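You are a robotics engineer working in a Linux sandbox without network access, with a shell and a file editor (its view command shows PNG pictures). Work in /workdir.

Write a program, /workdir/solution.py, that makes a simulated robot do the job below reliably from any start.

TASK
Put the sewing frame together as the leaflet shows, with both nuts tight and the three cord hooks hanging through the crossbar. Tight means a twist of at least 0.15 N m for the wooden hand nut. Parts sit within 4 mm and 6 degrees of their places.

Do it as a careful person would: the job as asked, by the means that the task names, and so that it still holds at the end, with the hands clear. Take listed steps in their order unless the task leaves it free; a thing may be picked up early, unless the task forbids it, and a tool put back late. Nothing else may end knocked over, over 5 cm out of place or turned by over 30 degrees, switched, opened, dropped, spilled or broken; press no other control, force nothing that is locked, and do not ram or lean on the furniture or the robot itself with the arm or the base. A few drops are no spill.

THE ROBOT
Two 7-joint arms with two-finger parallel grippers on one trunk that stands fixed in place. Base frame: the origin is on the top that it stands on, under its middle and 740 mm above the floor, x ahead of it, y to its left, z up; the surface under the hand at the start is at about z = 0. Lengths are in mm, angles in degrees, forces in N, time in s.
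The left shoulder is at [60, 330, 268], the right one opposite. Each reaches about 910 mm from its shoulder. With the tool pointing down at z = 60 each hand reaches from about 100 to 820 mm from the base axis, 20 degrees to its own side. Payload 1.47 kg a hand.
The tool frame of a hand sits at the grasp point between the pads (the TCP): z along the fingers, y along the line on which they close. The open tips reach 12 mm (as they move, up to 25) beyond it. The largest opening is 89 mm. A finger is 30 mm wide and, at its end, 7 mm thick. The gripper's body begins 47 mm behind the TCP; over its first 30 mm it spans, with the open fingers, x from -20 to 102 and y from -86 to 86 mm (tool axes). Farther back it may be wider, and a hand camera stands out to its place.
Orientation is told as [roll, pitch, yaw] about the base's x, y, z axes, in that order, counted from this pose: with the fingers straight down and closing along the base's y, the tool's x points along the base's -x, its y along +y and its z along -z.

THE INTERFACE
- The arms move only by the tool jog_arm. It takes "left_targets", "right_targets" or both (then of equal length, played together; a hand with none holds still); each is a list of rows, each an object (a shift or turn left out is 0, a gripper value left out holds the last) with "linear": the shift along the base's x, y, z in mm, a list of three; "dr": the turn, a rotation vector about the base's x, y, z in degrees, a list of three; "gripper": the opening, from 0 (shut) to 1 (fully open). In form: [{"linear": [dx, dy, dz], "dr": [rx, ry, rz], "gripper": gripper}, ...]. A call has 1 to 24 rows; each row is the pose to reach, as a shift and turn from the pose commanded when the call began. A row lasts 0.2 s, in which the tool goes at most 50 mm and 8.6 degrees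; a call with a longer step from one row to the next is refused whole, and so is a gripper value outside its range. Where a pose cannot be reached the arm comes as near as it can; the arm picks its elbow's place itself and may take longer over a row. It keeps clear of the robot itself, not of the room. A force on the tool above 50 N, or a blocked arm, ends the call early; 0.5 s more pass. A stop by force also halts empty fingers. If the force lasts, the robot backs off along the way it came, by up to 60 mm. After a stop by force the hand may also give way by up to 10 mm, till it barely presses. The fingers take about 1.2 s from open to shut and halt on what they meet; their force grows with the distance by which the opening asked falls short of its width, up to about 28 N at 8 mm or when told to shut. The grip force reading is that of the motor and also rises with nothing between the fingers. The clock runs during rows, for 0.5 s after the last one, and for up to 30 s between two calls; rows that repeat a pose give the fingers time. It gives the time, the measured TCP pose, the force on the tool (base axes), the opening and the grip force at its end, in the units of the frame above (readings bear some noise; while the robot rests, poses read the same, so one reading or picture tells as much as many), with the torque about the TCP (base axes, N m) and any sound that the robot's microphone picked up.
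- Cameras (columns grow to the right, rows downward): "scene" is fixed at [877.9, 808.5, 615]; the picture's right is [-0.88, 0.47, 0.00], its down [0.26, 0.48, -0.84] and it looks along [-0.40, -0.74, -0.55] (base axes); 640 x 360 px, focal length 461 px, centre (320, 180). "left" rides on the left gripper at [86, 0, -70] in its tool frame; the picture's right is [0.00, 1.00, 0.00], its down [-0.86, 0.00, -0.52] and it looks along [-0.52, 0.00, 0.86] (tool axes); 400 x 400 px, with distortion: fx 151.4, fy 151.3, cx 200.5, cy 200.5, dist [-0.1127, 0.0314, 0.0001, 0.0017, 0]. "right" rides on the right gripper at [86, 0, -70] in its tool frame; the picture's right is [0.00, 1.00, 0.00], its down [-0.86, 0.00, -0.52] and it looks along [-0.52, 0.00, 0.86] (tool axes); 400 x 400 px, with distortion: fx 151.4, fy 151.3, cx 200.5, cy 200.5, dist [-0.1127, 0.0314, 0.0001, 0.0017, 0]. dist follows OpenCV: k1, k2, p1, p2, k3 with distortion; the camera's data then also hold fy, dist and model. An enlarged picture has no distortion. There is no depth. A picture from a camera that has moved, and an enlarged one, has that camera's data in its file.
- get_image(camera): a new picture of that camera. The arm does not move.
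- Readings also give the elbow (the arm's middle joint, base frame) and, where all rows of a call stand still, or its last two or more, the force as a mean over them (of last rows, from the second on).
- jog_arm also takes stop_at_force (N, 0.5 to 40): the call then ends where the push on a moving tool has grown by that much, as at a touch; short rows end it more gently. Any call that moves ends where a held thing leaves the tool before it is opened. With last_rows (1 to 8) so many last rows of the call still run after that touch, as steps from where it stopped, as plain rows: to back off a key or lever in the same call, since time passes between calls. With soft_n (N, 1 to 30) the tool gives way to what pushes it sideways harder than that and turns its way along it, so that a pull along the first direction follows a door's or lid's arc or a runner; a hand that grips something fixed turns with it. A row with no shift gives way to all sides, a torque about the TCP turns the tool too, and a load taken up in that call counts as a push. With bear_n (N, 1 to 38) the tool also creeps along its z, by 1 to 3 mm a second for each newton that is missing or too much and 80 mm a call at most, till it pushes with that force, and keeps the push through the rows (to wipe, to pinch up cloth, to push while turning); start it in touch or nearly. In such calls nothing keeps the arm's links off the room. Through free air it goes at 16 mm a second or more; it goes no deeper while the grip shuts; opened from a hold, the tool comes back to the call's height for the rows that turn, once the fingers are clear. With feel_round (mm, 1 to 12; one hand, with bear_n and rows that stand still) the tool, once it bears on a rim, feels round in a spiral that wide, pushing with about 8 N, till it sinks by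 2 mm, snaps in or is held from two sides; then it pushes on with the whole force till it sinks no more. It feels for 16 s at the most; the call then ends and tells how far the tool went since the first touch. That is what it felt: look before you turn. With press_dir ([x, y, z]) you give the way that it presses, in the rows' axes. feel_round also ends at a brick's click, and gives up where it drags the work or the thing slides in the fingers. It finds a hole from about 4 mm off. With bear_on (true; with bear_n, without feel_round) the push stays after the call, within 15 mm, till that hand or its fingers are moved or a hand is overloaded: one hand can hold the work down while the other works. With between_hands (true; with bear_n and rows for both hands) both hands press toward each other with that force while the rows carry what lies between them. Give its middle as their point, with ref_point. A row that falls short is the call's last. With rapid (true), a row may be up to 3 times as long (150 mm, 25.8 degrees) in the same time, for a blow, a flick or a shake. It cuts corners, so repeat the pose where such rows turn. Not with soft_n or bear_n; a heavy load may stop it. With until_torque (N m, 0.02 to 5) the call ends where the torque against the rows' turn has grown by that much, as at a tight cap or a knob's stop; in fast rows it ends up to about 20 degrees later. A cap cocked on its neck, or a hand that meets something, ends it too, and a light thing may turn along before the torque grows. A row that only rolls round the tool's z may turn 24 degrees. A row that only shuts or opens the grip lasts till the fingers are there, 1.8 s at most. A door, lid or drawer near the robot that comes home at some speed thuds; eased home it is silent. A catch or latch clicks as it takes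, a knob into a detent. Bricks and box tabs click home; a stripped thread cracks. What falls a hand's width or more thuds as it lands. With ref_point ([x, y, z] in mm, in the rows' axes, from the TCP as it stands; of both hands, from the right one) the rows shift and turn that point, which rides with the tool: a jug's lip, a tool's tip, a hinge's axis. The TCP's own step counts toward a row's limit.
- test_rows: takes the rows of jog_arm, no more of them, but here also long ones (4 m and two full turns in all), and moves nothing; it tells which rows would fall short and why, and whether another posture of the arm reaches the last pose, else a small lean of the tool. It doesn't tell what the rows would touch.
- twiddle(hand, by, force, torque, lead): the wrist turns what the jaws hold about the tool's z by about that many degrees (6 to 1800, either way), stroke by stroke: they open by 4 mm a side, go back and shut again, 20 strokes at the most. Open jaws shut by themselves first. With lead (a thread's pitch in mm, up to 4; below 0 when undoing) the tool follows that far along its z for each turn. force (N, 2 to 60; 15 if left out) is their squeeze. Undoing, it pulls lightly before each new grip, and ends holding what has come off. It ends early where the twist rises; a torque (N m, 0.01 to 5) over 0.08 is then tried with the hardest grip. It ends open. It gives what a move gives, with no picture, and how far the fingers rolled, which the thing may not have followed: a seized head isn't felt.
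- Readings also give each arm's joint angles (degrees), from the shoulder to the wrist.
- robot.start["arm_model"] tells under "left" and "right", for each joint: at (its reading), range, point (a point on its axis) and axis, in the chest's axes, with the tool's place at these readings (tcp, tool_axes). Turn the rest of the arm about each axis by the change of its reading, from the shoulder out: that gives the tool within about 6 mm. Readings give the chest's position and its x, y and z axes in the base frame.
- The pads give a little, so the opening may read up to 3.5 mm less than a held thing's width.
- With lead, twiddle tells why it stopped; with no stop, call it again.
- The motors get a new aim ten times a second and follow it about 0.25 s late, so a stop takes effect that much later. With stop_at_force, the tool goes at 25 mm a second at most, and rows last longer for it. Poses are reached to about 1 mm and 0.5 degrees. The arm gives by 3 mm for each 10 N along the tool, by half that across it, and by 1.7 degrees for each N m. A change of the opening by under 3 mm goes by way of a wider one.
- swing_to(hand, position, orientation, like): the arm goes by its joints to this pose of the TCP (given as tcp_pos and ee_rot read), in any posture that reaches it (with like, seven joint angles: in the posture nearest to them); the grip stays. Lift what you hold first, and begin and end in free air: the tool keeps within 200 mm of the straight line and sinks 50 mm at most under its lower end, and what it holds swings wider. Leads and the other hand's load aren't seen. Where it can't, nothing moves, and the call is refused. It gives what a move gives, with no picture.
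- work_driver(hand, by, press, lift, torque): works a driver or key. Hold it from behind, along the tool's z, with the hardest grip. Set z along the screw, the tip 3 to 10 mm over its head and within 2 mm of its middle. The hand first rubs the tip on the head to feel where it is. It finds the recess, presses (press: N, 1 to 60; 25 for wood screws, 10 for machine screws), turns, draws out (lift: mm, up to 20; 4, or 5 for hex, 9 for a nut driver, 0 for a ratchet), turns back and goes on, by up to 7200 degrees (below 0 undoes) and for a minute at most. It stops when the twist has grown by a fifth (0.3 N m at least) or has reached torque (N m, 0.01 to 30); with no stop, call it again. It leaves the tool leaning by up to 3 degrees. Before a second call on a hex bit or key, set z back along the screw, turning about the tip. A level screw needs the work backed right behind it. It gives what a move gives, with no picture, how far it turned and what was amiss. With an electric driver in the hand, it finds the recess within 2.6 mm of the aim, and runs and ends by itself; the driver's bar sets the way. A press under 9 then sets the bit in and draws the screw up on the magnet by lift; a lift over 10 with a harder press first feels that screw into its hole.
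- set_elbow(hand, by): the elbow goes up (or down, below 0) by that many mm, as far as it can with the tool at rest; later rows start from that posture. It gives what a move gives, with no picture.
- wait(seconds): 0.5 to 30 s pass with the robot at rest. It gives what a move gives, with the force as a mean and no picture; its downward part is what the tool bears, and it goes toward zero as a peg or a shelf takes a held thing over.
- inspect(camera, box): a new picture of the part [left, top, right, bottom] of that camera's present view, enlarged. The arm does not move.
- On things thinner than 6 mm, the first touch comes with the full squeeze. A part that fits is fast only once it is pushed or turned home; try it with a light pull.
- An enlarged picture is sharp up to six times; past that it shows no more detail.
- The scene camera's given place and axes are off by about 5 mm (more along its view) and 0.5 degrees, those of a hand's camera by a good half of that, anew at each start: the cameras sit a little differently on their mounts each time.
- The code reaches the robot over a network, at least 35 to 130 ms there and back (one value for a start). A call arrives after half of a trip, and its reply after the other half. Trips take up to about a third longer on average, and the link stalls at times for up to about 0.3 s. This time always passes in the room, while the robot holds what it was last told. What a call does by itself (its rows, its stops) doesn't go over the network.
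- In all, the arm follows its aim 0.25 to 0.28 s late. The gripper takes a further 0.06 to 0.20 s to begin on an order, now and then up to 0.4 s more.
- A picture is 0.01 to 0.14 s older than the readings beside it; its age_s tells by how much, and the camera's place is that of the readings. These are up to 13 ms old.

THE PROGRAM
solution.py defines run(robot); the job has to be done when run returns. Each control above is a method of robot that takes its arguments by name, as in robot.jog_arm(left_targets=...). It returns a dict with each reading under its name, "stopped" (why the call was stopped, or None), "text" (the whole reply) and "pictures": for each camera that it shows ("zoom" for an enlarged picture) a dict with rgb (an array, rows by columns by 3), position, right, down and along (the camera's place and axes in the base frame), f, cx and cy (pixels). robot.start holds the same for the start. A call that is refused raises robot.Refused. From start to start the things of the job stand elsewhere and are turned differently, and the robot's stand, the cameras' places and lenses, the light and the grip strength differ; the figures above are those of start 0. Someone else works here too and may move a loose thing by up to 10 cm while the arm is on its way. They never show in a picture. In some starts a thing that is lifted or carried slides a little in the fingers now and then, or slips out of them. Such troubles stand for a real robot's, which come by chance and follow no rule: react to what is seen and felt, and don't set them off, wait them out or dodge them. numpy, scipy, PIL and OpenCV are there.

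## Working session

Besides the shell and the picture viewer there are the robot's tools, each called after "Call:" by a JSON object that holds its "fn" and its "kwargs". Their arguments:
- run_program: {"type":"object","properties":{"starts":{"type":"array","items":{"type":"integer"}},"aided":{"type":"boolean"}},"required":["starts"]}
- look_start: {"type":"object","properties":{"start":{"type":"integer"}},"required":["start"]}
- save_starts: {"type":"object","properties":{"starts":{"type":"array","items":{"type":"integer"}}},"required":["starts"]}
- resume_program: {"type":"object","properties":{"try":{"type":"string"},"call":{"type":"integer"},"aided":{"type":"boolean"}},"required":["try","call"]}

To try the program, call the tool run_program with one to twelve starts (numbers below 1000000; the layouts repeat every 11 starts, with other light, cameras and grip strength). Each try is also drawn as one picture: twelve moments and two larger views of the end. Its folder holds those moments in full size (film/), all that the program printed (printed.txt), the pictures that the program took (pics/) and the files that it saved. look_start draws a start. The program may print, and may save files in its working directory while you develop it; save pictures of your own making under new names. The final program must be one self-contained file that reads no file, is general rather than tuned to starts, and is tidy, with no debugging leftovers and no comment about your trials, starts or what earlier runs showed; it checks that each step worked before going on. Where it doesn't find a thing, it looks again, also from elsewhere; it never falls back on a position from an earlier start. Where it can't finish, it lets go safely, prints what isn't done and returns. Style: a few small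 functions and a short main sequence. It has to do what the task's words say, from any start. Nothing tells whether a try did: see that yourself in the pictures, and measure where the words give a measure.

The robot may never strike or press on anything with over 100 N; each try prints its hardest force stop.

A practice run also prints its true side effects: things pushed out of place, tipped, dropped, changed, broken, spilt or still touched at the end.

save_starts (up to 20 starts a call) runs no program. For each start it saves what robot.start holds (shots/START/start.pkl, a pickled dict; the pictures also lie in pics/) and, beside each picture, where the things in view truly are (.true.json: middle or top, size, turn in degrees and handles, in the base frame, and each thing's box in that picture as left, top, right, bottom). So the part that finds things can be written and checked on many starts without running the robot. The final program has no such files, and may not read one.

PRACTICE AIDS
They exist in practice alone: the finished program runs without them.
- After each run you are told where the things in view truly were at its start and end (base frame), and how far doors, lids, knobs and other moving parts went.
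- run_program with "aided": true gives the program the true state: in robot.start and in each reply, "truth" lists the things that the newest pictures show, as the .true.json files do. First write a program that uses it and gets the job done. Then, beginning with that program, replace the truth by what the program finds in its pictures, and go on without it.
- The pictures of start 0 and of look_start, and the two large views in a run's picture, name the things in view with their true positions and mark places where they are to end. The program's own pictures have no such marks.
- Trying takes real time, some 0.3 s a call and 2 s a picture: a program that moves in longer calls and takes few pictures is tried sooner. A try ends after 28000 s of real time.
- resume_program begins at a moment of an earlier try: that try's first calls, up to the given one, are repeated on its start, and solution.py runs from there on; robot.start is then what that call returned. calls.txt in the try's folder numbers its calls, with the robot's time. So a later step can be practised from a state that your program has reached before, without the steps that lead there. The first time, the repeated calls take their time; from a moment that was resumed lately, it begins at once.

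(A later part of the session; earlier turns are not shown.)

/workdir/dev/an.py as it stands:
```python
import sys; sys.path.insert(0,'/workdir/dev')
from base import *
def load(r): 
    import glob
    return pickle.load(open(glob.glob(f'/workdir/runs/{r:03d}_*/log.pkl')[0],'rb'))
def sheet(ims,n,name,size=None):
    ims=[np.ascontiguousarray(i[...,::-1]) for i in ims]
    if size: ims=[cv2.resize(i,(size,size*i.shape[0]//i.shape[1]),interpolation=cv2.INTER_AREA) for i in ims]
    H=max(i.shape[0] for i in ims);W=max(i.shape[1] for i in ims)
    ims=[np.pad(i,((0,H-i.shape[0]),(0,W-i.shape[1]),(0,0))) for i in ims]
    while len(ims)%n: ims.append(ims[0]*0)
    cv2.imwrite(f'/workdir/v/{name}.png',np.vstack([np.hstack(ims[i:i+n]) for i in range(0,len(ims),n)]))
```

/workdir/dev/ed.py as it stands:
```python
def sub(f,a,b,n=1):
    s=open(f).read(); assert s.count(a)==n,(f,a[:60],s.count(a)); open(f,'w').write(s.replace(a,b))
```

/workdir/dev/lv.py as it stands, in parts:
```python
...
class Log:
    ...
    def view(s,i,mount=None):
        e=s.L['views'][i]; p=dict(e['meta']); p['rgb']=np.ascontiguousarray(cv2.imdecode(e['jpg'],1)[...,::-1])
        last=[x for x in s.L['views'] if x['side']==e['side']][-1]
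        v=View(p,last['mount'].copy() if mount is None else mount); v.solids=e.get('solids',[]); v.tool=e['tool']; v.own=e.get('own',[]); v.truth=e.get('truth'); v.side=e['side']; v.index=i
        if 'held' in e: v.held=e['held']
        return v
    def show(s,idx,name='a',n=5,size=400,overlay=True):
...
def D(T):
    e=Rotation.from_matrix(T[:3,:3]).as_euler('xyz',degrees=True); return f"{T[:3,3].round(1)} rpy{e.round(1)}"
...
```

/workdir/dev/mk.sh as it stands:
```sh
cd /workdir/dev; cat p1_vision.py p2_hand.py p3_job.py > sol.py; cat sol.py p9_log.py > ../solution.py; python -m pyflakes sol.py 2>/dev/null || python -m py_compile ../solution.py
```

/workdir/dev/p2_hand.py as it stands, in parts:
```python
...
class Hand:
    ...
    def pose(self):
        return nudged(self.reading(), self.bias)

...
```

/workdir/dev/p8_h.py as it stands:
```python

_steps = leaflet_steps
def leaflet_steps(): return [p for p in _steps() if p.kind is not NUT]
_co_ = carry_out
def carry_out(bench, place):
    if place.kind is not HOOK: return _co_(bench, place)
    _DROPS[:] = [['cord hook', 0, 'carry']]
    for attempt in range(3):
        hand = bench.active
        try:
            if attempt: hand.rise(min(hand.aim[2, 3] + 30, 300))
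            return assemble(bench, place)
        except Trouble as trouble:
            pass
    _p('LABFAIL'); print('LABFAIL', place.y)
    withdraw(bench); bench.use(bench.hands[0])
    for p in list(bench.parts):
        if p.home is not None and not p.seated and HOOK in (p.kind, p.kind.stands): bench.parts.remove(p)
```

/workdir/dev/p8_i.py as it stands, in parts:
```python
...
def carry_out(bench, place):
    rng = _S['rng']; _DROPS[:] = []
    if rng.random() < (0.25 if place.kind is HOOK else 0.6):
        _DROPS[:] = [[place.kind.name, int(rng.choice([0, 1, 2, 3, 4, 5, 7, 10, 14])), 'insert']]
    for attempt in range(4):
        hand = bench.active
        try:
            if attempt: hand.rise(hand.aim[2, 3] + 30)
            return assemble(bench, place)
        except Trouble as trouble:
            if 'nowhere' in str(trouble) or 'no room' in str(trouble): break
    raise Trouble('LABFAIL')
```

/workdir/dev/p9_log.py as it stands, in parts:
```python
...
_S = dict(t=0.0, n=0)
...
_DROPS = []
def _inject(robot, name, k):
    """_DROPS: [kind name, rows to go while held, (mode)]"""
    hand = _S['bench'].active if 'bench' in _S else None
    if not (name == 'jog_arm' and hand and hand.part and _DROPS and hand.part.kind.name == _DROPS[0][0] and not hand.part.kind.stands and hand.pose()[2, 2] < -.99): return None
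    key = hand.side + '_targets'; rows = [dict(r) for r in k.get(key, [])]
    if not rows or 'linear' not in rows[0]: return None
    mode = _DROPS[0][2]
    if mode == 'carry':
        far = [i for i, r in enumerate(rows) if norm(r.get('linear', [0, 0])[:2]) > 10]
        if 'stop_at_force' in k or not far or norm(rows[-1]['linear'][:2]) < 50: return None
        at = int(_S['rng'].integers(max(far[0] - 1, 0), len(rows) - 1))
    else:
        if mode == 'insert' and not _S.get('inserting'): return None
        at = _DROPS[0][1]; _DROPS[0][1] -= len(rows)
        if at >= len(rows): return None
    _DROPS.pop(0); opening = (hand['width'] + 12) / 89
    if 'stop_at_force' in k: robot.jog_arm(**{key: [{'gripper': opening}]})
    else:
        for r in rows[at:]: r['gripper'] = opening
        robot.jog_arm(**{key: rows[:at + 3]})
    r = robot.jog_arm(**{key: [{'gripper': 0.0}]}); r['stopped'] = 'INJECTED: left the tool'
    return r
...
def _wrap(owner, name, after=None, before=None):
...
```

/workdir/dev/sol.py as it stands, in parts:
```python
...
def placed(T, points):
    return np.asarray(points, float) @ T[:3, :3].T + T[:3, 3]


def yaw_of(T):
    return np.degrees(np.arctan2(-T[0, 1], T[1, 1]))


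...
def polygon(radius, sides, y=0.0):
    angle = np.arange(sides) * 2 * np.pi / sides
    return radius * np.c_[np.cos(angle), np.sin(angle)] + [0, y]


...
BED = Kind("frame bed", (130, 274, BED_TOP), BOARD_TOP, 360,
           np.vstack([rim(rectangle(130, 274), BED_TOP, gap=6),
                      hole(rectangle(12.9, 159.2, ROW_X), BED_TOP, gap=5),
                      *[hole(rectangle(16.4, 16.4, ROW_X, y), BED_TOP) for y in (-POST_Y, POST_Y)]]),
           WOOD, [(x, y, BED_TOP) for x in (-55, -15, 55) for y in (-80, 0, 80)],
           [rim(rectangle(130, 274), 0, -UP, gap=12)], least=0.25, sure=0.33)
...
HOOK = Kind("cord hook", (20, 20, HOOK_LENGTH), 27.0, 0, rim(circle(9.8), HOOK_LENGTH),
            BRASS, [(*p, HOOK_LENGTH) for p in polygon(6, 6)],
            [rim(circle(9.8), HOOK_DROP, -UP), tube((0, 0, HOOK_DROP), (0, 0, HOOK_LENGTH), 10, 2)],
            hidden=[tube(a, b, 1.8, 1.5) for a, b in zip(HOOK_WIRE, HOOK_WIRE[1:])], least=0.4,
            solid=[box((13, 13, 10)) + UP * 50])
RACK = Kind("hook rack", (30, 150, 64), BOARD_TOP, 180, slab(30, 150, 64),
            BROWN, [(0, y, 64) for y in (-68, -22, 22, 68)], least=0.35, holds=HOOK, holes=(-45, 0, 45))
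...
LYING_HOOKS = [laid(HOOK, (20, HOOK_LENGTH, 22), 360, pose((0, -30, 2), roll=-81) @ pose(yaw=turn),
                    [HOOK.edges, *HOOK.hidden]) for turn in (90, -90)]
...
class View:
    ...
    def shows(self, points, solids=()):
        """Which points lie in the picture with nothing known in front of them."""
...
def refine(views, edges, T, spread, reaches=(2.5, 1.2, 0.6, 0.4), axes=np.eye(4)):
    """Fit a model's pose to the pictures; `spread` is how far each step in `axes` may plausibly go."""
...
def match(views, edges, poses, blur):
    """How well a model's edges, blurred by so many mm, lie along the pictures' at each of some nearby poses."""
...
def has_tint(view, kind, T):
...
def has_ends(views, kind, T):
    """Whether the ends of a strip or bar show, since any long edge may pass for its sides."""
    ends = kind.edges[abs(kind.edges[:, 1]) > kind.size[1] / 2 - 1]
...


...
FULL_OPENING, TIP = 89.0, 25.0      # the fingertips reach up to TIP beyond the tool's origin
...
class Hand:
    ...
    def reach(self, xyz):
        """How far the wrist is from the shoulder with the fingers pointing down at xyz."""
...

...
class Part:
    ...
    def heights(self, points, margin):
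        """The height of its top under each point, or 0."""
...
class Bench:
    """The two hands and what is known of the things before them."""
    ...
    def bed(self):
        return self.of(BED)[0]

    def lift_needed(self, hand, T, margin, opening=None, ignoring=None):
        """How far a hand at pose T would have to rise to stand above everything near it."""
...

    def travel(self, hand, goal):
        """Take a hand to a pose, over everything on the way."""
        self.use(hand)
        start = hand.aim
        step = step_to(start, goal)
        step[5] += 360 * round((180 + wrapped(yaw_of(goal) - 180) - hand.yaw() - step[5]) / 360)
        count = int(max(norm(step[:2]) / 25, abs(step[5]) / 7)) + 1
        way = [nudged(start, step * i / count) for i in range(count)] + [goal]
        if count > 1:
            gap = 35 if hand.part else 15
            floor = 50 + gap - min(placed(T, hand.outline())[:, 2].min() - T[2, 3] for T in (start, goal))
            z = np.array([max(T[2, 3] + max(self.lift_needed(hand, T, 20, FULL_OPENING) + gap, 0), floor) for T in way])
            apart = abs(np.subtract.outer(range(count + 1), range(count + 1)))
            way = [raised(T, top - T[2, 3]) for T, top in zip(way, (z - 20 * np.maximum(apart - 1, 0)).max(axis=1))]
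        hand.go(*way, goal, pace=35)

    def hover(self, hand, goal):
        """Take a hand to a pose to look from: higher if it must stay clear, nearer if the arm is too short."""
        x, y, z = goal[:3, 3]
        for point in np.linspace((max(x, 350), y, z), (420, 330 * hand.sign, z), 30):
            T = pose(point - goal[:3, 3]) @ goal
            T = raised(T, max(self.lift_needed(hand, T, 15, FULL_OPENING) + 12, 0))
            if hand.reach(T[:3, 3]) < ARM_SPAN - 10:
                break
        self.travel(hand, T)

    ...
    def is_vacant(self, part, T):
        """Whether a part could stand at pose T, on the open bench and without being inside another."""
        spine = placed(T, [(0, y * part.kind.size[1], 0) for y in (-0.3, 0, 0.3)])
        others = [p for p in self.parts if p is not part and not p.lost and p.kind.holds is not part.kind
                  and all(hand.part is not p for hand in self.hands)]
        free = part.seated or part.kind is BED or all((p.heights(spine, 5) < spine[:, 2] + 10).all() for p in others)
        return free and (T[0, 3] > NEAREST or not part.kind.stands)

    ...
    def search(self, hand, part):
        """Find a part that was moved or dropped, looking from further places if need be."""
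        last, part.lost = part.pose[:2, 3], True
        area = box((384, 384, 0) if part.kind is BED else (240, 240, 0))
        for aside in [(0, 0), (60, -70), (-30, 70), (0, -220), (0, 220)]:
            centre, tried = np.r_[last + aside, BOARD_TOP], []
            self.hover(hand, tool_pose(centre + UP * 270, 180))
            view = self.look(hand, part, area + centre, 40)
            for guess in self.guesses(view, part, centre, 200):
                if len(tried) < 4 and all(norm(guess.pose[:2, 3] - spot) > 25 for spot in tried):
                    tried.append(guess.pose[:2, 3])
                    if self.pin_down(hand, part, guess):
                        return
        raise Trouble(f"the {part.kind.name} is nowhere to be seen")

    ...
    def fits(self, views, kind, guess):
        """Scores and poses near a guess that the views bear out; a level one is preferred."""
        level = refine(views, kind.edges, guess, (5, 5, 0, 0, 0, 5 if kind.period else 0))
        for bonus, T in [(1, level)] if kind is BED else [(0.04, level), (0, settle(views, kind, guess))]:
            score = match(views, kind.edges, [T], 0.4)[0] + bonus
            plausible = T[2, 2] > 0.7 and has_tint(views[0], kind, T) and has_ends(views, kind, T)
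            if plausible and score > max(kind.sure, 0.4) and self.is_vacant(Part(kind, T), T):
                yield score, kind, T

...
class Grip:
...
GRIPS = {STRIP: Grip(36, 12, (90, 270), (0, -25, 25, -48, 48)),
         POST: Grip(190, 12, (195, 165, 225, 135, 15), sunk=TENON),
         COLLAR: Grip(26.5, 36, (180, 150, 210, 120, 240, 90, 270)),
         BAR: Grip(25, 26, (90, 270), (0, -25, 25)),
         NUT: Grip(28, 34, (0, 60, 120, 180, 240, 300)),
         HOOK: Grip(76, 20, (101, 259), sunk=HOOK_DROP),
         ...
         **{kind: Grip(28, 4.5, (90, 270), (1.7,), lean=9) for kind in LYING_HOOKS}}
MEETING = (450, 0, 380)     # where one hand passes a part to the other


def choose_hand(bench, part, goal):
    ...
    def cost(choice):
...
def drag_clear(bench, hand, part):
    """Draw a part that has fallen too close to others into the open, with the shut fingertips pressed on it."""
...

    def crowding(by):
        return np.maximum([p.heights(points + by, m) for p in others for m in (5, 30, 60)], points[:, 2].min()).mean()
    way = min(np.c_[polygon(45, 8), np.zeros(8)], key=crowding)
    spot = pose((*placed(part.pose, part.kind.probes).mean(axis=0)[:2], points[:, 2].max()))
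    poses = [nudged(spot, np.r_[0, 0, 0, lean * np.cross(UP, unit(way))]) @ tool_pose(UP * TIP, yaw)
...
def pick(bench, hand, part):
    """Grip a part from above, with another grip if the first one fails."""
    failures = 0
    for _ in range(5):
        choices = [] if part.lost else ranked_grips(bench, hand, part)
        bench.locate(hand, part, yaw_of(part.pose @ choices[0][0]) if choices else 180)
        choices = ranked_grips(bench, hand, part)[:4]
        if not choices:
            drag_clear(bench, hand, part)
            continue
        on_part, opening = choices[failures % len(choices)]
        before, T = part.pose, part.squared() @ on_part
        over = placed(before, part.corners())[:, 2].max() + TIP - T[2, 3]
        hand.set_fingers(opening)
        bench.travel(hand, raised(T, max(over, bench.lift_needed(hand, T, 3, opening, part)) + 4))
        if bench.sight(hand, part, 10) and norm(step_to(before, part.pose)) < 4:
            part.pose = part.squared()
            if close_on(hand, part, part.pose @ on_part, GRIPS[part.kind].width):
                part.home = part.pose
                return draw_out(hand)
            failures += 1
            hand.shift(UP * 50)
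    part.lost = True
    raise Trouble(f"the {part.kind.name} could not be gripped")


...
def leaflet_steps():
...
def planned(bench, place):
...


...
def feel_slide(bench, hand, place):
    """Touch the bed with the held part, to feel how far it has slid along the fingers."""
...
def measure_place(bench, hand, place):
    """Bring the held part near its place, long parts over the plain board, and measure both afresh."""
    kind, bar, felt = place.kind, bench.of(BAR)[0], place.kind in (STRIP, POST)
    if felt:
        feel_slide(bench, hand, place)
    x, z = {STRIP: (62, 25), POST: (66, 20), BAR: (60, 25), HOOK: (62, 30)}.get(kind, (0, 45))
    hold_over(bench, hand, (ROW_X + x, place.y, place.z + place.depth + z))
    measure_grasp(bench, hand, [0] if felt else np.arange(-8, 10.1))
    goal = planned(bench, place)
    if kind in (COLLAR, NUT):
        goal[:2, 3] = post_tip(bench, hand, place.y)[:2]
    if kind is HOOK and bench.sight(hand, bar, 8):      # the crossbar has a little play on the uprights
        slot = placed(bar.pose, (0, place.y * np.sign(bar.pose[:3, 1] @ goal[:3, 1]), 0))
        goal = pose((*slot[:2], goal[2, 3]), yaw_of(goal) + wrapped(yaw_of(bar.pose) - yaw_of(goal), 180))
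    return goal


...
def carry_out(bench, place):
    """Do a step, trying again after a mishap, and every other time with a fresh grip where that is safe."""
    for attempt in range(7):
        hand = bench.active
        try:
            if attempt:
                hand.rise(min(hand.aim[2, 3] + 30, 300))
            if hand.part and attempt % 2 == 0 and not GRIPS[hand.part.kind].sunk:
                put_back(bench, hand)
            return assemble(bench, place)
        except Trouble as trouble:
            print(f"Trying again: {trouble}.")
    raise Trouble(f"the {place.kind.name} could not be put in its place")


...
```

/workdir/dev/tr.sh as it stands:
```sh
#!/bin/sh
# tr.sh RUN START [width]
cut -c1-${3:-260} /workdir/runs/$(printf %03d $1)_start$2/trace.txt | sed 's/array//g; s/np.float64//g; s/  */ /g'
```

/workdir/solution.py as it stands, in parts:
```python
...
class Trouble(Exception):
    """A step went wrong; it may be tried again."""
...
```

```bash
cd /workdir/dev; sh tr.sh 35 0 240 | awk '$1>610 && $1<700' | head -30; echo; sh tr.sh 35 5 240 | awk '$1>2300 && $1<2380' | head -24; echo; for s in 0 1 3 4 5; do sh tr.sh 35 $s 240 | grep -E "MEET|grasp cord" | cut -c1-200; echo; done
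```

```text
 611.0 c307 v90 sight l cord hook 10 [532.8 136.1 14.5] 79.5
 616.7 c310 v90 CLOSE True left cord hook w 4.6 F [0.1, 0.1, 1.6] [ 0.4 -0.1 0.3 -0.4 0.2 0.1]
 629.1 c317 v92 MEET left -89 refined by [-1.8 0.6 0.3 1.1 0.2 0.9] TRUE-est [ 1.5 -1. -0. ] yaw -171.0 tilt 46
 634.8 c319 v92 CLOSE True right cord hook w 19.8 F [-0.2, 0.4, 1.0] [-0.1 0.1 -1.1 0.1 -0.1 -0.2]
 647.7 c324 v93 sight r frame bed 8 [397.5 127.1 12. ] 0.0
 647.7 c325 v94 grasp cord hook 0.52 moved [-8.2 0.2 -1.1 0. -8.6 -0. ] w 19.8 yaw -0.0 TRUE-est [1.6 6.2 1.2] yaw -85.0 tilt 1
 647.7 c326 v95 sight r crossbar 8 [432.6 127.4 194.5] -0.4
 657.9 c329 v95 . jog r [4] [431.7, 74.8, 280.4] F [-0.3, 0.2, 0.4] 
 659.2 c330 v95 . jog r [5] [432.3, 74.8, 280.4] F [0.1, -0.8, -0.6] 
 660.6 c331 v95 . jog r [8] [433.6, 75.3, 280.5] F [-0.1, 0.0, 0.9] 
 662.3 c332 v95 . jog r [11] [432.9, 75.6, 280.7] F [0.6, -0.1, 0.8] 
 662.3 c332 v95 lowered False 46.8 [1.2 1.4] from [0.1 0.2]
 670.9 c339 v95 . jog r [4] [431.4, 73.8, 280.5] F [-0.6, -0.6, 0.5] 
 672.1 c340 v95 . jog r [5] [432.6, 74.7, 280.3] F [0.2, 0.1, 0.3] 
 673.7 c341 v95 . jog r [8] [432.6, 74.1, 280.4] F [0.8, -0.4, 1.0] 
 675.6 c342 v95 . jog r [11] [431.8, 75.1, 280.5] F [-0.6, 0.3, 1.6] 
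 675.6 c342 v95 lowered False 46.8 [0.6 1.5] from [ 0.8 -0.2]
 682.1 c347 v95 . jog r [4] [431.6, 73.2, 280.1] F [-0.1, 0.1, 0.3] 
 683.4 c348 v95 . jog r [5] [432.1, 73.7, 280.4] F [0.0, -0.1, 2.2] 
 684.9 c349 v95 . jog r [8] [431.7, 73.3, 280.3] F [-0.4, -0.2, 0.7] 
 686.6 c350 v95 . jog r [11] [432.2, 73.8, 280.4] F [0.0, 0.1, 1.1] 
 686.6 c350 v95 lowered False 46.8 [1. 0.8] from [-1. 0.1]
 696.1 c358 v95 . jog r [5] [434.7, 73.1, 280.7] F [0.0, -0.5, 1.2] 
 697.6 c359 v95 . jog r [8] [435.4, 74.1, 280.8] F [-0.1, -0.8, 1.5] 
 699.4 c360 v95 . jog r [11] [435.9, 74.7, 280.8] F [-0.5, -0.4, 0.9] 
 699.4 c360 v95 lowered False 47.1 [4.7 1.6] from [1.5 0.3]

2300.8 c753 v306 sight r cord hook 15 [517.7 -57.8 13.7] 75.3
2304.7 c756 v307 sight r cord hook 10 [517.8 -57.9 13.8] 75.5
2309.1 c758 v307 CLOSE True right cord hook w 4.5 F [0.5, -0.1, -0.7] [-0.2 0.6 0.9 -0.1 -0.2 -0. ]
2321.0 c765 v309 MEET right 90 refined by [-0.8 0.2 0.2 -0.7 0.7 -1.4] TRUE-est [ 0. 0.3 -0.4] yaw -12.0 tilt 46
2327.7 c768 v309 CLOSE True left cord hook w 19.5 F [-0.5, 0.3, -0.2] [-0.3 -0.4 -0.6 0. 0.1 0.1]
2340.5 c773 v310 sight l frame bed 8 [398.2 -73.3 12. ] 0.0
2340.5 c774 v311 grasp cord hook 0.51 moved [-4.9 0.3 -0. 0. -5.1 -0. ] w 19.5 yaw 0.3 TRUE-est [1.2 4.3 1.6] yaw 82.0 tilt 1
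2340.5 c775 v312 sight l crossbar 8 [433.6 -74. 194.5] -0.1
2354.5 c783 v312 . jog l [4] [434.6, -75.9, 283.3] F [0.9, 0.1, -0.2] 
2354.5 c783 v312 lowered False 48.6 [ 1.3 -0.4] from [-0.2 -0.2]
2358.8 c786 v312 . jog l [4] [433.5, -76.2, 283.2] F [0.0, 0.7, 1.2] 
2358.8 c786 v312 lowered False 48.5 [ 0.2 -0.7] from [ 0.2 -0.2]
2363.2 c789 v312 . jog l [4] [432.2, -75.8, 282.8] F [-0.2, -0.6, 1.5] 
2363.2 c789 v312 lowered False 48.1 [-1.1 -0.3] from [-1.1 0.1]
2368.5 c793 v312 . jog l [4] [434.8, -76.3, 283.4] F [-0.2, 0.2, 0.8] 
2368.5 c793 v312 lowered False 48.7 [ 1.5 -0.8] from [1.5 0.4]
2373.2 c796 v312 . jog l [4] [432.7, -74.1, 282.8] F [-0.7, -0.2, 0.2] 
2373.2 c796 v312 lowered False 48.1 [-0.6 1.4] from [-0.5 1.3]
2378.6 c800 v312 . jog l [4] [434.4, -76.6, 283.3] F [0.6, 0.0, -0.1] 
2378.6 c800 v312 lowered False 48.6 [ 1.1 -1.1] from [ 0.8 -1.5]

 629.1 c317 v92 MEET left -89 refined by [-1.8 0.6 0.3 1.1 0.2 0.9] TRUE-est [ 1.5 -1. -0. ] yaw -171.0 tilt 46
 647.7 c325 v94 grasp cord hook 0.52 moved [-8.2 0.2 -1.1 0. -8.6 -0. ] w 19.8 yaw -0.0 TRUE-est [1.6 6.2 1.2] yaw -85.0 tilt 1
 804.0 c437 v97 grasp cord hook 0.55 moved [ 0.1 -1.4 0.1 1.5 0.2 -0. ] w 19.1 yaw 0.3 TRUE-est [2.5 5.5 2.2] yaw -86.0 tilt 10
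1103.5 c612 v114 MEET left -90 refined by [-0.4 1.2 -0.5 0.8 0.1 -0.1] TRUE-est [ 0.4 0.6 -0.2] yaw -99.0 tilt 46
1123.3 c621 v116 grasp cord hook 0.65 moved [ 0.7 -0.1 -0.3 -0.1 0.8 12.6] w 19.4 yaw -12.5 TRUE-est [ 1.3 -0.1 -0.3] yaw -14.0 tilt 0
1242.2 c671 v128 MEET left -90 refined by [-0.9 2.5 -0.6 2.7 0.3 0.4] TRUE-est [0.7 0.3 0.1] yaw -257.0 tilt 48
1262.3 c680 v130 grasp cord hook 0.56 moved [ -0.1 -0.3 -0.7 -0.1 -0. -17.7] w 19.2 yaw 17.7 TRUE-est [ 1.9 -2.2 1. ] yaw 20.0 tilt 1

1475.1 c535 v207 MEET left 90 refined by [ 0.3 2.2 0.9 1.9 -0.4 -0.4] TRUE-est [-0.7 0.2 0.3] yaw 79.0 tilt 47
1503.2 c547 v210 grasp cord hook 0.48 moved [-0.8 -0.2 -0.4 0.4 -0.8 23.8] w 19.5 yaw -26.8 TRUE-est [-0.6 -2.1 1.3] yaw -19.0 tilt 1
1884.0 c666 v253 MEET right 90 refined by [-0.6 -4.7 0.5 -3.2 0.1 -0.1] TRUE-est [-0.9 0.6 -0.9] yaw -86.0 tilt 45
1904.3 c676 v255 grasp cord hook 0.67 moved [-2.1 -1.5 -0.2 1.7 -2.2 0. ] w 19.6 yaw -2.9 TRUE-est [-1. 2.6 1.1] yaw 2.0 tilt 3

 541.4 c261 v80 MEET right -90 refined by [-0.9 -1.9 -2.2 0.7 0.6 -0.7] TRUE-est [ 0.4 -0.6 -0. ] yaw 89.0 tilt 45
 561.1 c270 v82 grasp cord hook 0.65 moved [ 0.3 0. -0.1 -0.6 0.4 -0. ] w 18.9 yaw -0.0 TRUE-est [-0.5 -2.4 1.2] yaw -1.0 tilt 1
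1429.6 c535 v185 MEET left 90 refined by [ 0.8 1.7 -1.6 -0.5 -0.2 -0.3] TRUE-est [-0.4 0.5 -0. ] yaw -261.0 tilt 46
1453.7 c548 v187 grasp cord hook 0.6 moved [ 0.1 -1.5 0.2 1.5 0.2 -11.7] w 19.9 yaw 11.7 TRUE-est [-0.5 -1. -0.6] yaw 13.0 tilt 1

2211.8 c742 v299 MEET left -90 refined by [ 0.1 1.7 -1.8 0.1 0.8 0.4] TRUE-est [-0.9 0.4 -0.4] yaw -96.0 tilt 45
2231.9 c751 v301 grasp cord hook 0.68 moved [ 0.5 -0.2 0.5 -0. 0.6 9.4] w 19.6 yaw -9.8 TRUE-est [-1.1 -1.2 -1.7] yaw -8.0 tilt 1

2321.0 c765 v309 MEET right 90 refined by [-0.8 0.2 0.2 -0.7 0.7 -1.4] TRUE-est [ 0. 0.3 -0.4] yaw -12.0 tilt 46
2340.5 c774 v311 grasp cord hook 0.51 moved [-4.9 0.3 -0. 0. -5.1 -0. ] w 19.5 yaw 0.3 TRUE-est [1.2 4.3 1.6] yaw 82.0 tilt 1
2424.7 c837 v314 grasp cord hook 0.53 moved [-0.5 -0. -0.1 0. -0.5 0. ] w 19.5 yaw 0.2 TRUE-est [1.4 5. 0.3] yaw 82.0 tilt 8
2884.2 c1026 v345 MEET right 90 refined by [-0.5 1.1 -0.4 0.5 0.9 -0.2] TRUE-est [-0.1 0.2 0.1] yaw -181.0 tilt 45
2903.2 c1035 v347 grasp cord hook 0.51 moved [-7.1 0.1 -0.8 0.1 -7.4 -0. ] w 19.2 yaw 0.1 TRUE-est [1.5 5.2 1. ] yaw -91.0 tilt 1
3326.3 c1183 v403 MEET right -90 refined by [ 0.6 -0.5 -0.6 0.7 -0.1 0.2] TRUE-est [-0.5 -0.6 -1.6] yaw -86.0 tilt 45
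3345.5 c1192 v405 grasp cord hook 0.63 moved [ 0.6 0.1 0.1 -0. 0.6 -0. ] w 19.2 yaw -0.0 TRUE-est [ 0.5 -1.2 -1.8] yaw 5.0 tilt 1
```

```bash
cd /workdir/dev; sh tr.sh 35 4 330 | awk '$1>930 && $1<1170' | grep -v "PIN False" | head -12;  sh tr.sh 35 4 200 | awk '$1>960 && $1<1010' | tail -4; echo; sh tr.sh 35 3 420 | awk '$1>1150 && $1<1210' | tail -4; echo; sh tr.sh 35 1 240 | grep -E "frame bed|\. jog|DRAG" | awk '$1>330' | cut -c1-150 | head -30
```

```text
1005.6 c385 v142 . jog l [] [428.1, 171.2, 231.7] F [0.2, 0.7, 1.4] stopped in row 24 (left hand): the force on the tool passed its limit at 50 N (the readings are from after the stop); the commanded pose is now the measured one 
1005.6 c385 v142 TROUBLE the left hand did not get there: stopped in row 24 (left hand): the force on the tool passed its limit at 50 N (the readings are from after the stop); the commanded pose is now the measured one
1006.8 c386 v142 ==== cord hook -50.0
1006.8 c386 v142 SEARCH cord hook [374.3 324.7 33.2] rpy[ 3.7 -21.8 8.2]
1168.0 c431 v163 . jog l [] [428.6, 170.6, 234.7] F [-0.1, 0.1, 1.7] stopped in row 3 (left hand): the held thing left the tool; the commanded pose is now the measured one 
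1168.0 c431 v163 TROUBLE the left hand did not get there: stopped in row 3 (left hand): the held thing left the tool; the commanded pose is now the measured one
1168.0 c431 v163 LABFAIL
1005.6 c385 v142 . jog l [] [428.1, 171.2, 231.7] F [0.2, 0.7, 1.4] stopped in row 24 (left hand): the force on the tool passed its limit at 50 N (the readings are from after the stop); the command
1005.6 c385 v142 TROUBLE the left hand did not get there: stopped in row 24 (left hand): the force on the tool passed its limit at 50 N (the readings are from after the stop); the commanded pose is no
1006.8 c386 v142 ==== cord hook -50.0
1006.8 c386 v142 SEARCH cord hook [374.3 324.7 33.2] rpy[ 3.7 -21.8 8.2]

1195.8 c462 v165 PIN False cord hook [387.4 229.7 27. ] rpy[0. 0. 0.] ->
1206.8 c463 v165 . jog l [] [626.4, -68.6, 140.1] F [1.5, 0.0, 0.0] stopped in row 24 (left hand): the arm was blocked (upper arm on something outside); the commanded pose is now the measured one {'the left upper arm leant on something, up to 51 N': '', 'hardest press of base, trunk or arm so far': '51 N'}
1206.8 c463 v165 TROUBLE the left hand did not get there: stopped in row 24 (left hand): the arm was blocked (upper arm on something outside); the commanded pose is now the measured one
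1206.8 c463 v165 LABFAIL

 342.4 c202 v64 . jog r [5] [434.2, -73.7, 219.1] F [0.0, -0.1, 0.1] 
 371.7 c217 v67 . jog l [] [425.1, 2.1, 341.4] F [0.3, 0.3, -0.2] INJECTED: left the tool 
1386.3 c502 v199 . jog l [] [460.3, -11.4, 341.1] F [-1.5, -1.0, -0.1] INJECTED: left the tool 
1493.7 c543 v208 MISS r frame bed 8 [399.4 -73. 12. ] -0.1
1498.5 c545 v209 sight r frame bed 15 [393.4 -69.8 12. ] -2.9
1520.2 c556 v211 . jog r [5] [427.4, -72.6, 234.6] F [-0.3, 1.0, 0.2] 
1547.4 c570 v214 . jog l [] [493.2, -24.3, 313.9] F [0.1, -0.3, -0.6] INJECTED: left the tool 
1796.6 c636 v245 DRAG cord hook [488.4 -24.3 12.3] rpy[ 8.6 -31.5 -17.1]
1806.4 c639 v245 . jog r [3] [468.7, -23.4, 89.6] F [0.4, -0.6, 0.1] 
1809.5 c640 v245 . jog r [5, [0, 0, -1]] [514.3, -23.3, 65.1] F [-0.1, -0.5, -0.6] None 
1904.3 c675 v254 sight l frame bed 8 [393.4 -70.1 12. ] -2.7
1923.5 c687 v256 . jog l [5] [428.5, -23.1, 235.7] F [-0.3, 0.5, 0.9] 
```

```bash
cd /workdir/dev; sh tr.sh 35 4 130 | awk '$1>1190 && $1<1650' | grep -E "SEARCH|PIN" | head -12; sh tr.sh 35 4 130 | awk '$1>590 && $1<850' | grep -E "SEARCH|PIN" | head -12; sh tr.sh 35 5 130 | awk '$1>378 && $1<880' | grep -E "SEARCH|PIN" | head -6; python - <<'E'
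from lv import *
from an import sheet
ims=[]
for s,i in [(4,89),(4,165),(3,86),(5,67),(1,67),(2,206),(1,214),(4,178)]:
    v=Log(35,s).view(i); im=v.picture['rgb'].copy(); cv2.putText(im,f'{s}/{i}',(3,14),0,.5,(255,0,0),1); ims.append(im)
    print(s,i,im.shape,[(np.round(t['centre']).tolist(),t.get('tilt')) for t in v.truth if 'hook' in t['name']])
sheet(ims,4,'a',400)
E
```

```text
1196.4 c447 v165 SEARCH cord hook [403.4 189.7 264.8] rpy[ 0.1 -0. 0.1]
1230.2 c455 v169 PIN False cord hook [416.7 221.7 0. ] rpy[0. 0. 0.] ->
1249.9 c462 v172 PIN False cord hook [375.8 199.1 0. ] rpy[0. 0. 0.] ->
1269.2 c468 v175 PIN False cord hook [380.3 223.7 12. ] rpy[0. 0. 0.] ->
1289.2 c475 v178 PIN False cord hook L [297.3 275. 0. ] rpy[ 0. 0. 159.5] ->
1325.7 c483 v182 PIN False cord hook [429.1 208.9 12. ] rpy[0. 0. 0.] ->
1344.9 c490 v185 PIN False cord hook L [569.9 169.3 12. ] rpy[ 0. 0. -89.9] ->
1362.3 c496 v188 PIN False cord hook L [467.3 138.4 48. ] rpy[ 0. 0. 16.4] ->
1378.9 c502 v191 PIN False cord hook L [465.9 97. 48. ] rpy[0. 0. 8.6] ->
1414.6 c510 v195 PIN False cord hook [412.5 229.9 0. ] rpy[0. 0. 0.] ->
1434.9 c517 v198 PIN False cord hook L [427.6 174.1 48. ] rpy[ 0. 0. -94.3] ->
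1453.9 c524 v201 PIN False cord hook [378. 216.2 27. ] rpy[0. 0. 0.] ->
 599.4 c271 v89 SEARCH cord hook [389.8 164.8 264.2] rpy[0.1 0.2 0. ]
 635.7 c279 v93 PIN False cord hook [414.2 220.1 0. ] rpy[0. 0. 0.] ->
 675.8 c287 v97 PIN False cord hook [422.6 210.3 0. ] rpy[0. 0. 0.] ->
 696.7 c294 v100 PIN False cord hook [439.8 189.3 48. ] rpy[0. 0. 0.] ->
 715.3 c300 v103 PIN False cord hook L [471.5 132.9 48. ] rpy[ 0. 0. 12.7] ->
 733.6 c306 v106 PIN False cord hook [384.7 208.2 0. ] rpy[0. 0. 0.] ->
 775.3 c314 v110 PIN False cord hook [410.6 226.4 0. ] rpy[0. 0. 0.] ->
 797.7 c321 v113 PIN False cord hook [367.1 207.9 0. ] rpy[0. 0. 0.] ->
 819.3 c328 v116 PIN False cord hook L [430.5 168.1 48. ] rpy[ 0. 0. -90.9] ->
 838.9 c335 v119 PIN True cord hook [375.5 320.2 27. ] rpy[0. 0. 0.] -> [374.1 324.5 32.8] rpy[ 3.7 -21.8 8.2] TRUE-est [-1
 381.6 c222 v67 SEARCH cord hook [400.5 42.5 266.4] rpy[ 0.2 -0.2 0.2]
 424.1 c232 v71 PIN False cord hook L [404.4 101.6 12. ] rpy[ 0. 0. 13.2] ->
 447.1 c239 v74 PIN False cord hook [288.6 -16.8 0. ] rpy[0. 0. 0.] ->
 468.6 c246 v77 PIN False cord hook [320. -8.2 48. ] rpy[0. 0. 0.] ->
 488.7 c252 v80 PIN False cord hook L [286.1 -60.7 0. ] rpy[ 0. 0. -180.] ->
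 532.0 c260 v84 PIN False cord hook L [399.2 107.2 0. ] rpy[ 0. 0. 12.9] ->
4 89 (400, 400, 3) [([383.0, 227.0, 19.0], 81), ([353.0, 272.0, 57.0], 0), ([353.0, 317.0, 57.0], 0)]
4 165 (400, 400, 3) [([383.0, 227.0, 19.0], 81), ([374.0, 339.0, 20.0], 86), ([353.0, 317.0, 57.0], 0)]
3 86 (400, 400, 3) [([433.0, -24.0, 189.0], 0), ([346.0, 292.0, 21.0], 88), ([353.0, 317.0, 57.0], 0)]
5 67 (400, 400, 3) [([404.0, 102.0, 19.0], 81), ([353.0, 172.0, 57.0], 0), ([353.0, 217.0, 57.0], 0)]
1 67 (400, 400, 3) [([427.0, -8.0, 63.0], 69), ([353.0, 172.0, 57.0], 0), ([353.0, 217.0, 57.0], 0)]
2 206 (400, 400, 3) [([581.0, 63.0, -733.0], 81), ([430.0, 71.0, 64.0], 102), ([353.0, 317.0, 57.0], 0)]
1 214 (400, 400, 3) [([433.0, -23.0, 65.0], 104), ([427.0, -73.0, 189.0], 0), ([472.0, -24.0, 38.0], 33)]
4 178 (400, 400, 3) [([383.0, 227.0, 19.0], 81), ([374.0, 339.0, 20.0], 86), ([353.0, 317.0, 57.0], 0)]
```

View /workdir/v/a.png

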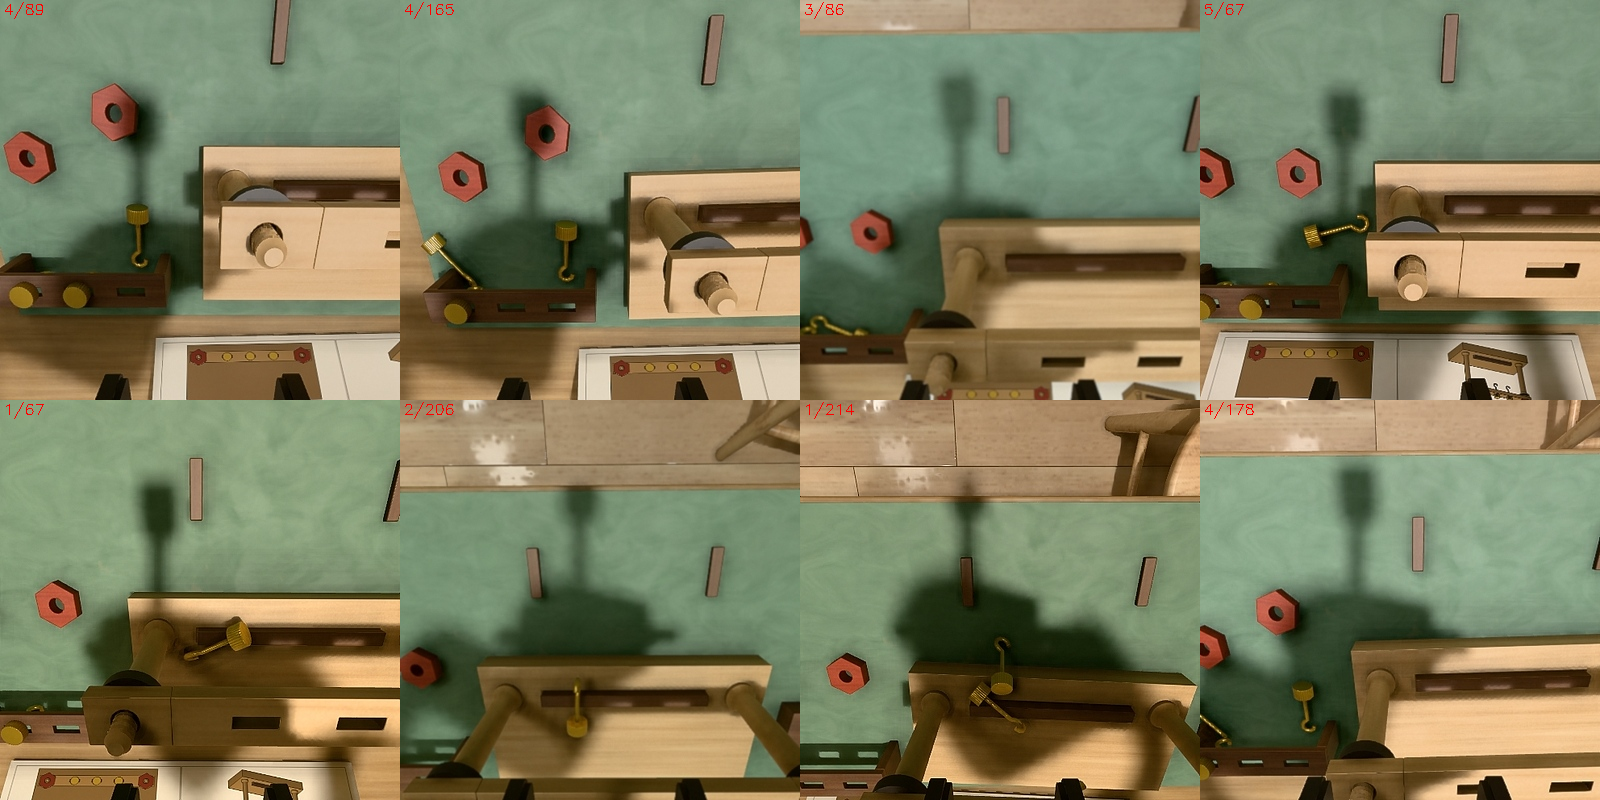

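```bash
cd /workdir/dev; cat > t34.py <<'E'
from lv import *
def bench(L, extra=()):
    b=Bench.__new__(Bench); b.hands=[]; bed=[T for t,k,T,vs in L.fits if k=='frame bed' and t=='sight'][5]; b.parts=[Part(BED,bed)]
    for p in leaflet_steps()[:6]: b.parts.append(Part(p.kind,planned(b,p),True))
    b.parts+= [Part(RACK,bed@pose((-45,245,0)))]+[Part(HOOK,bed@pose((-45,y,15))) for y in (245,290)]
    return b
L=Log(35,5); b=bench(L)
views=[L.view(j) for j in (68,69,70)]
T=pose((404.4,101.6,12),13.2)
for k in LYING_HOOKS:
    F=refine(views,k.edges,T,(5,5,0,0,0,5))
    print(D(F),match(views,k.edges,[F],.4),[has_tint(v,k,F) for v in views],[v.shows(placed(F,k.probes)).sum() for v in views],b.is_vacant(Part(k,F),F))
L.show([68,69,70],overlay=True,n=3)
E
python t34.py
```

```text
[404.4 101.8  12. ] rpy[ 0.  0. 13.] [0.82] [False, np.True_, np.True_] [np.int64(0), np.int64(6), np.int64(6)] True
[404.5 101.8  12. ] rpy[ 0.   0.  13.1] [0.74] [False, np.True_, np.True_] [np.int64(0), np.int64(6), np.int64(6)] True
```

View /workdir/v/a.png

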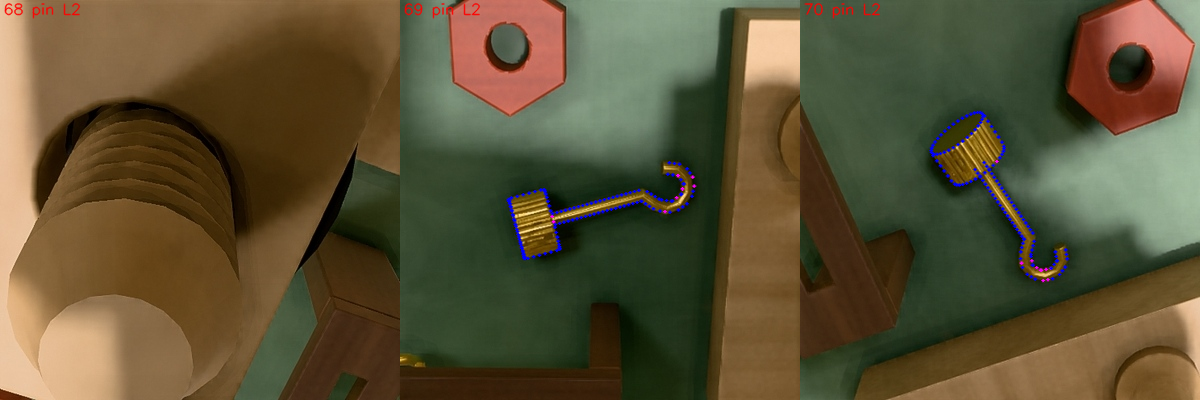

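```bash
cd /workdir/dev; python - <<'E'
from ed import sub
f='p3_job.py'
sub(f,'''            plausible = T[2, 2] > 0.7 and has_tint(views[0], kind, T) and has_ends(views, kind, T)
''','''            plausible = T[2, 2] > 0.7 and any(has_tint(view, kind, T) for view in views) and has_ends(views, kind, T)
''')
sub(f,'''        others = [p for p in self.parts if p is not part and not p.lost and p.kind.holds is not part.kind
                  and all(hand.part is not p for hand in self.hands)]
''','''        others = [p for p in self.parts if p is not part and not p.lost and all(h.part is not p for h in self.hands)
                  and p.kind.holds is not (part.kind.stands or part.kind)]
''')
sub(f,'self.lift_needed(hand, T, 20, FULL_OPENING)','self.lift_needed(hand, T, 20)')
sub(f,'self.lift_needed(hand, T, 15, FULL_OPENING)','self.lift_needed(hand, T, 15)')
sub(f,'''                    tried.append(guess.pose[:2, 3])
''','''                    tried.append(guess.pose[:2, 3])
                    hand = min(self.hands, key=lambda h: h.reach(guess.pose[:3, 3]) - 100 * (h is self.active))
''')
sub(f,'''    def crowding(by):
        return np.maximum([p.heights(points + by, m) for p in others for m in (5, 30, 60)], points[:, 2].min()).mean()
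    way = min(np.c_[polygon(45, 8), np.zeros(8)], key=crowding)
''','''    def cost(by):
        tops = [p.heights(points + by, margin) for p in others for margin in (5, 30, 60)]
        along, far = abs(by @ part.pose[:3, 1]) > 20, abs(points[:, 0].mean() + by[0] - OPEN_X)
        return np.maximum(tops, points[:, 2].min()).mean().round(1), along, far
    way = min(placed(pose(yaw=yaw_of(part.pose)), np.c_[polygon(45, 8), np.zeros(8)]), key=cost)
''')
sub(f,'''MEETING = (450, 0, 380)     # where one hand passes a part to the other
''','''MEETING = (450, 0, 380)     # where one hand passes a part to the other
OPEN_X = 535.0              # the board lies open this far out, beyond the bed
''')
sub(f,'''        if not choices:
            drag_clear(bench, hand, part)
''','''        if not choices or (part.kind in LYING_HOOKS and part.pose[2, 2] < 0.997):   # a hook propped on its bend
            drag_clear(bench, hand, part)
''')
sub(f,'''    if felt:
        feel_slide(bench, hand, place)
''','''    if felt:
        feel_slide(bench, hand, place)
    if kind is HOOK:        # it is carried round the frame, not over it
        bench.hover(hand, pose((OPEN_X - hand.aim[0, 3], 0, 0)) @ hand.aim)
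''')
sub(f,'''    """Do a step, trying again after a mishap, and every other time with a fresh grip where that is safe."""''','''    """Do a step, trying again after a mishap; a fresh grip comes late for a part that needs its holder."""''')
sub(f,'''            if hand.part and attempt % 2 == 0 and not GRIPS[hand.part.kind].sunk:
''','''            if hand.part and attempt in ((4,) if GRIPS[hand.part.kind].sunk else (2, 4, 6)):
''')
E
sh mk.sh; awk 'length>120' sol.py; grep -n "FULL_OPENING" sol.py; sed -n '/^def drag_clear/,/^def close_on/p' sol.py
```

```text
479:FULL_OPENING, TIP = 89.0, 25.0      # the fingertips reach up to TIP beyond the tool's origin
619:        self.call("jog_arm", **{f"{self.side}_targets": [{"gripper": min(opening / FULL_OPENING, 1.0)}]})
def drag_clear(bench, hand, part):
    """Draw a part that has fallen too close to others into the open, with the shut fingertips pressed on it."""
    points, others = placed(part.pose, part.filling()), [p for p in bench.parts if p is not part and not p.lost]

    def cost(by):
        tops = [p.heights(points + by, margin) for p in others for margin in (5, 30, 60)]
        along, far = abs(by @ part.pose[:3, 1]) > 20, abs(points[:, 0].mean() + by[0] - OPEN_X)
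        return np.maximum(tops, points[:, 2].min()).mean().round(1), along, far
    way = min(placed(pose(yaw=yaw_of(part.pose)), np.c_[polygon(45, 8), np.zeros(8)]), key=cost)
    spot = pose((*placed(part.pose, part.kind.probes).mean(axis=0)[:2], points[:, 2].max()))
    poses = [nudged(spot, np.r_[0, 0, 0, lean * np.cross(UP, unit(way))]) @ tool_pose(UP * TIP, yaw)
             for lean in (0, 20, 35) for yaw in (180, 90, 270)]
    free = [T for T in poses if bench.lift_needed(hand, T, 2, 0, part) < 0]
    if not free:
        raise Trouble(f"there is no room to grip the {part.kind.name}")
    hand.set_fingers(0)
    bench.travel(hand, raised(free[0], 40))
    if hand.press(-UP * 65, 3, 3):
        hand.follow([pose(way) @ hand.aim], 4, bear_n=5, press_dir=[0, 0, -1])
    hand.rise(280)
    hand.set_fingers(50)
    part.pose, part.lost = pose(way) @ part.pose, True


def close_on(hand, part, T, width):
```

```bash
cd /workdir/dev; python - <<'E'
from ed import sub
sub('p9_log.py',"""        at = int(_S['rng'].integers(max(far[0] - 1, 0), len(rows) - 1))
""","""        if _DROPS[0][1] > 0: _DROPS[0][1] -= 1; return None
        at = int(_S['rng'].integers(max(far[0] - 1, 0), len(rows) - 1))
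""")
sub('p8_h.py',"[['cord hook', 0, 'carry']]","[['cord hook', int(_S['rng'].integers(0, 2)), 'carry']]")
sub('p8_h.py',"""            pass
""","""            if 'nowhere' in str(trouble) or 'no room' in str(trouble): break
""")
E
cat >> p8_h.py <<'E'
def _count(b, h, p, g):
    _S['pins'] = _S.get('pins', 0) + 1
    if _S['pins'] > 8: raise Trouble('nowhere (lab cap)')
_wrap(Bench, 'pin_down', None, _count)
_wrap(Bench, 'search', None, lambda *a: _S.update(pins=0))
E
sh mk.sh; cat p8_h.py >> ../solution.py
```

```text
(no output)
```

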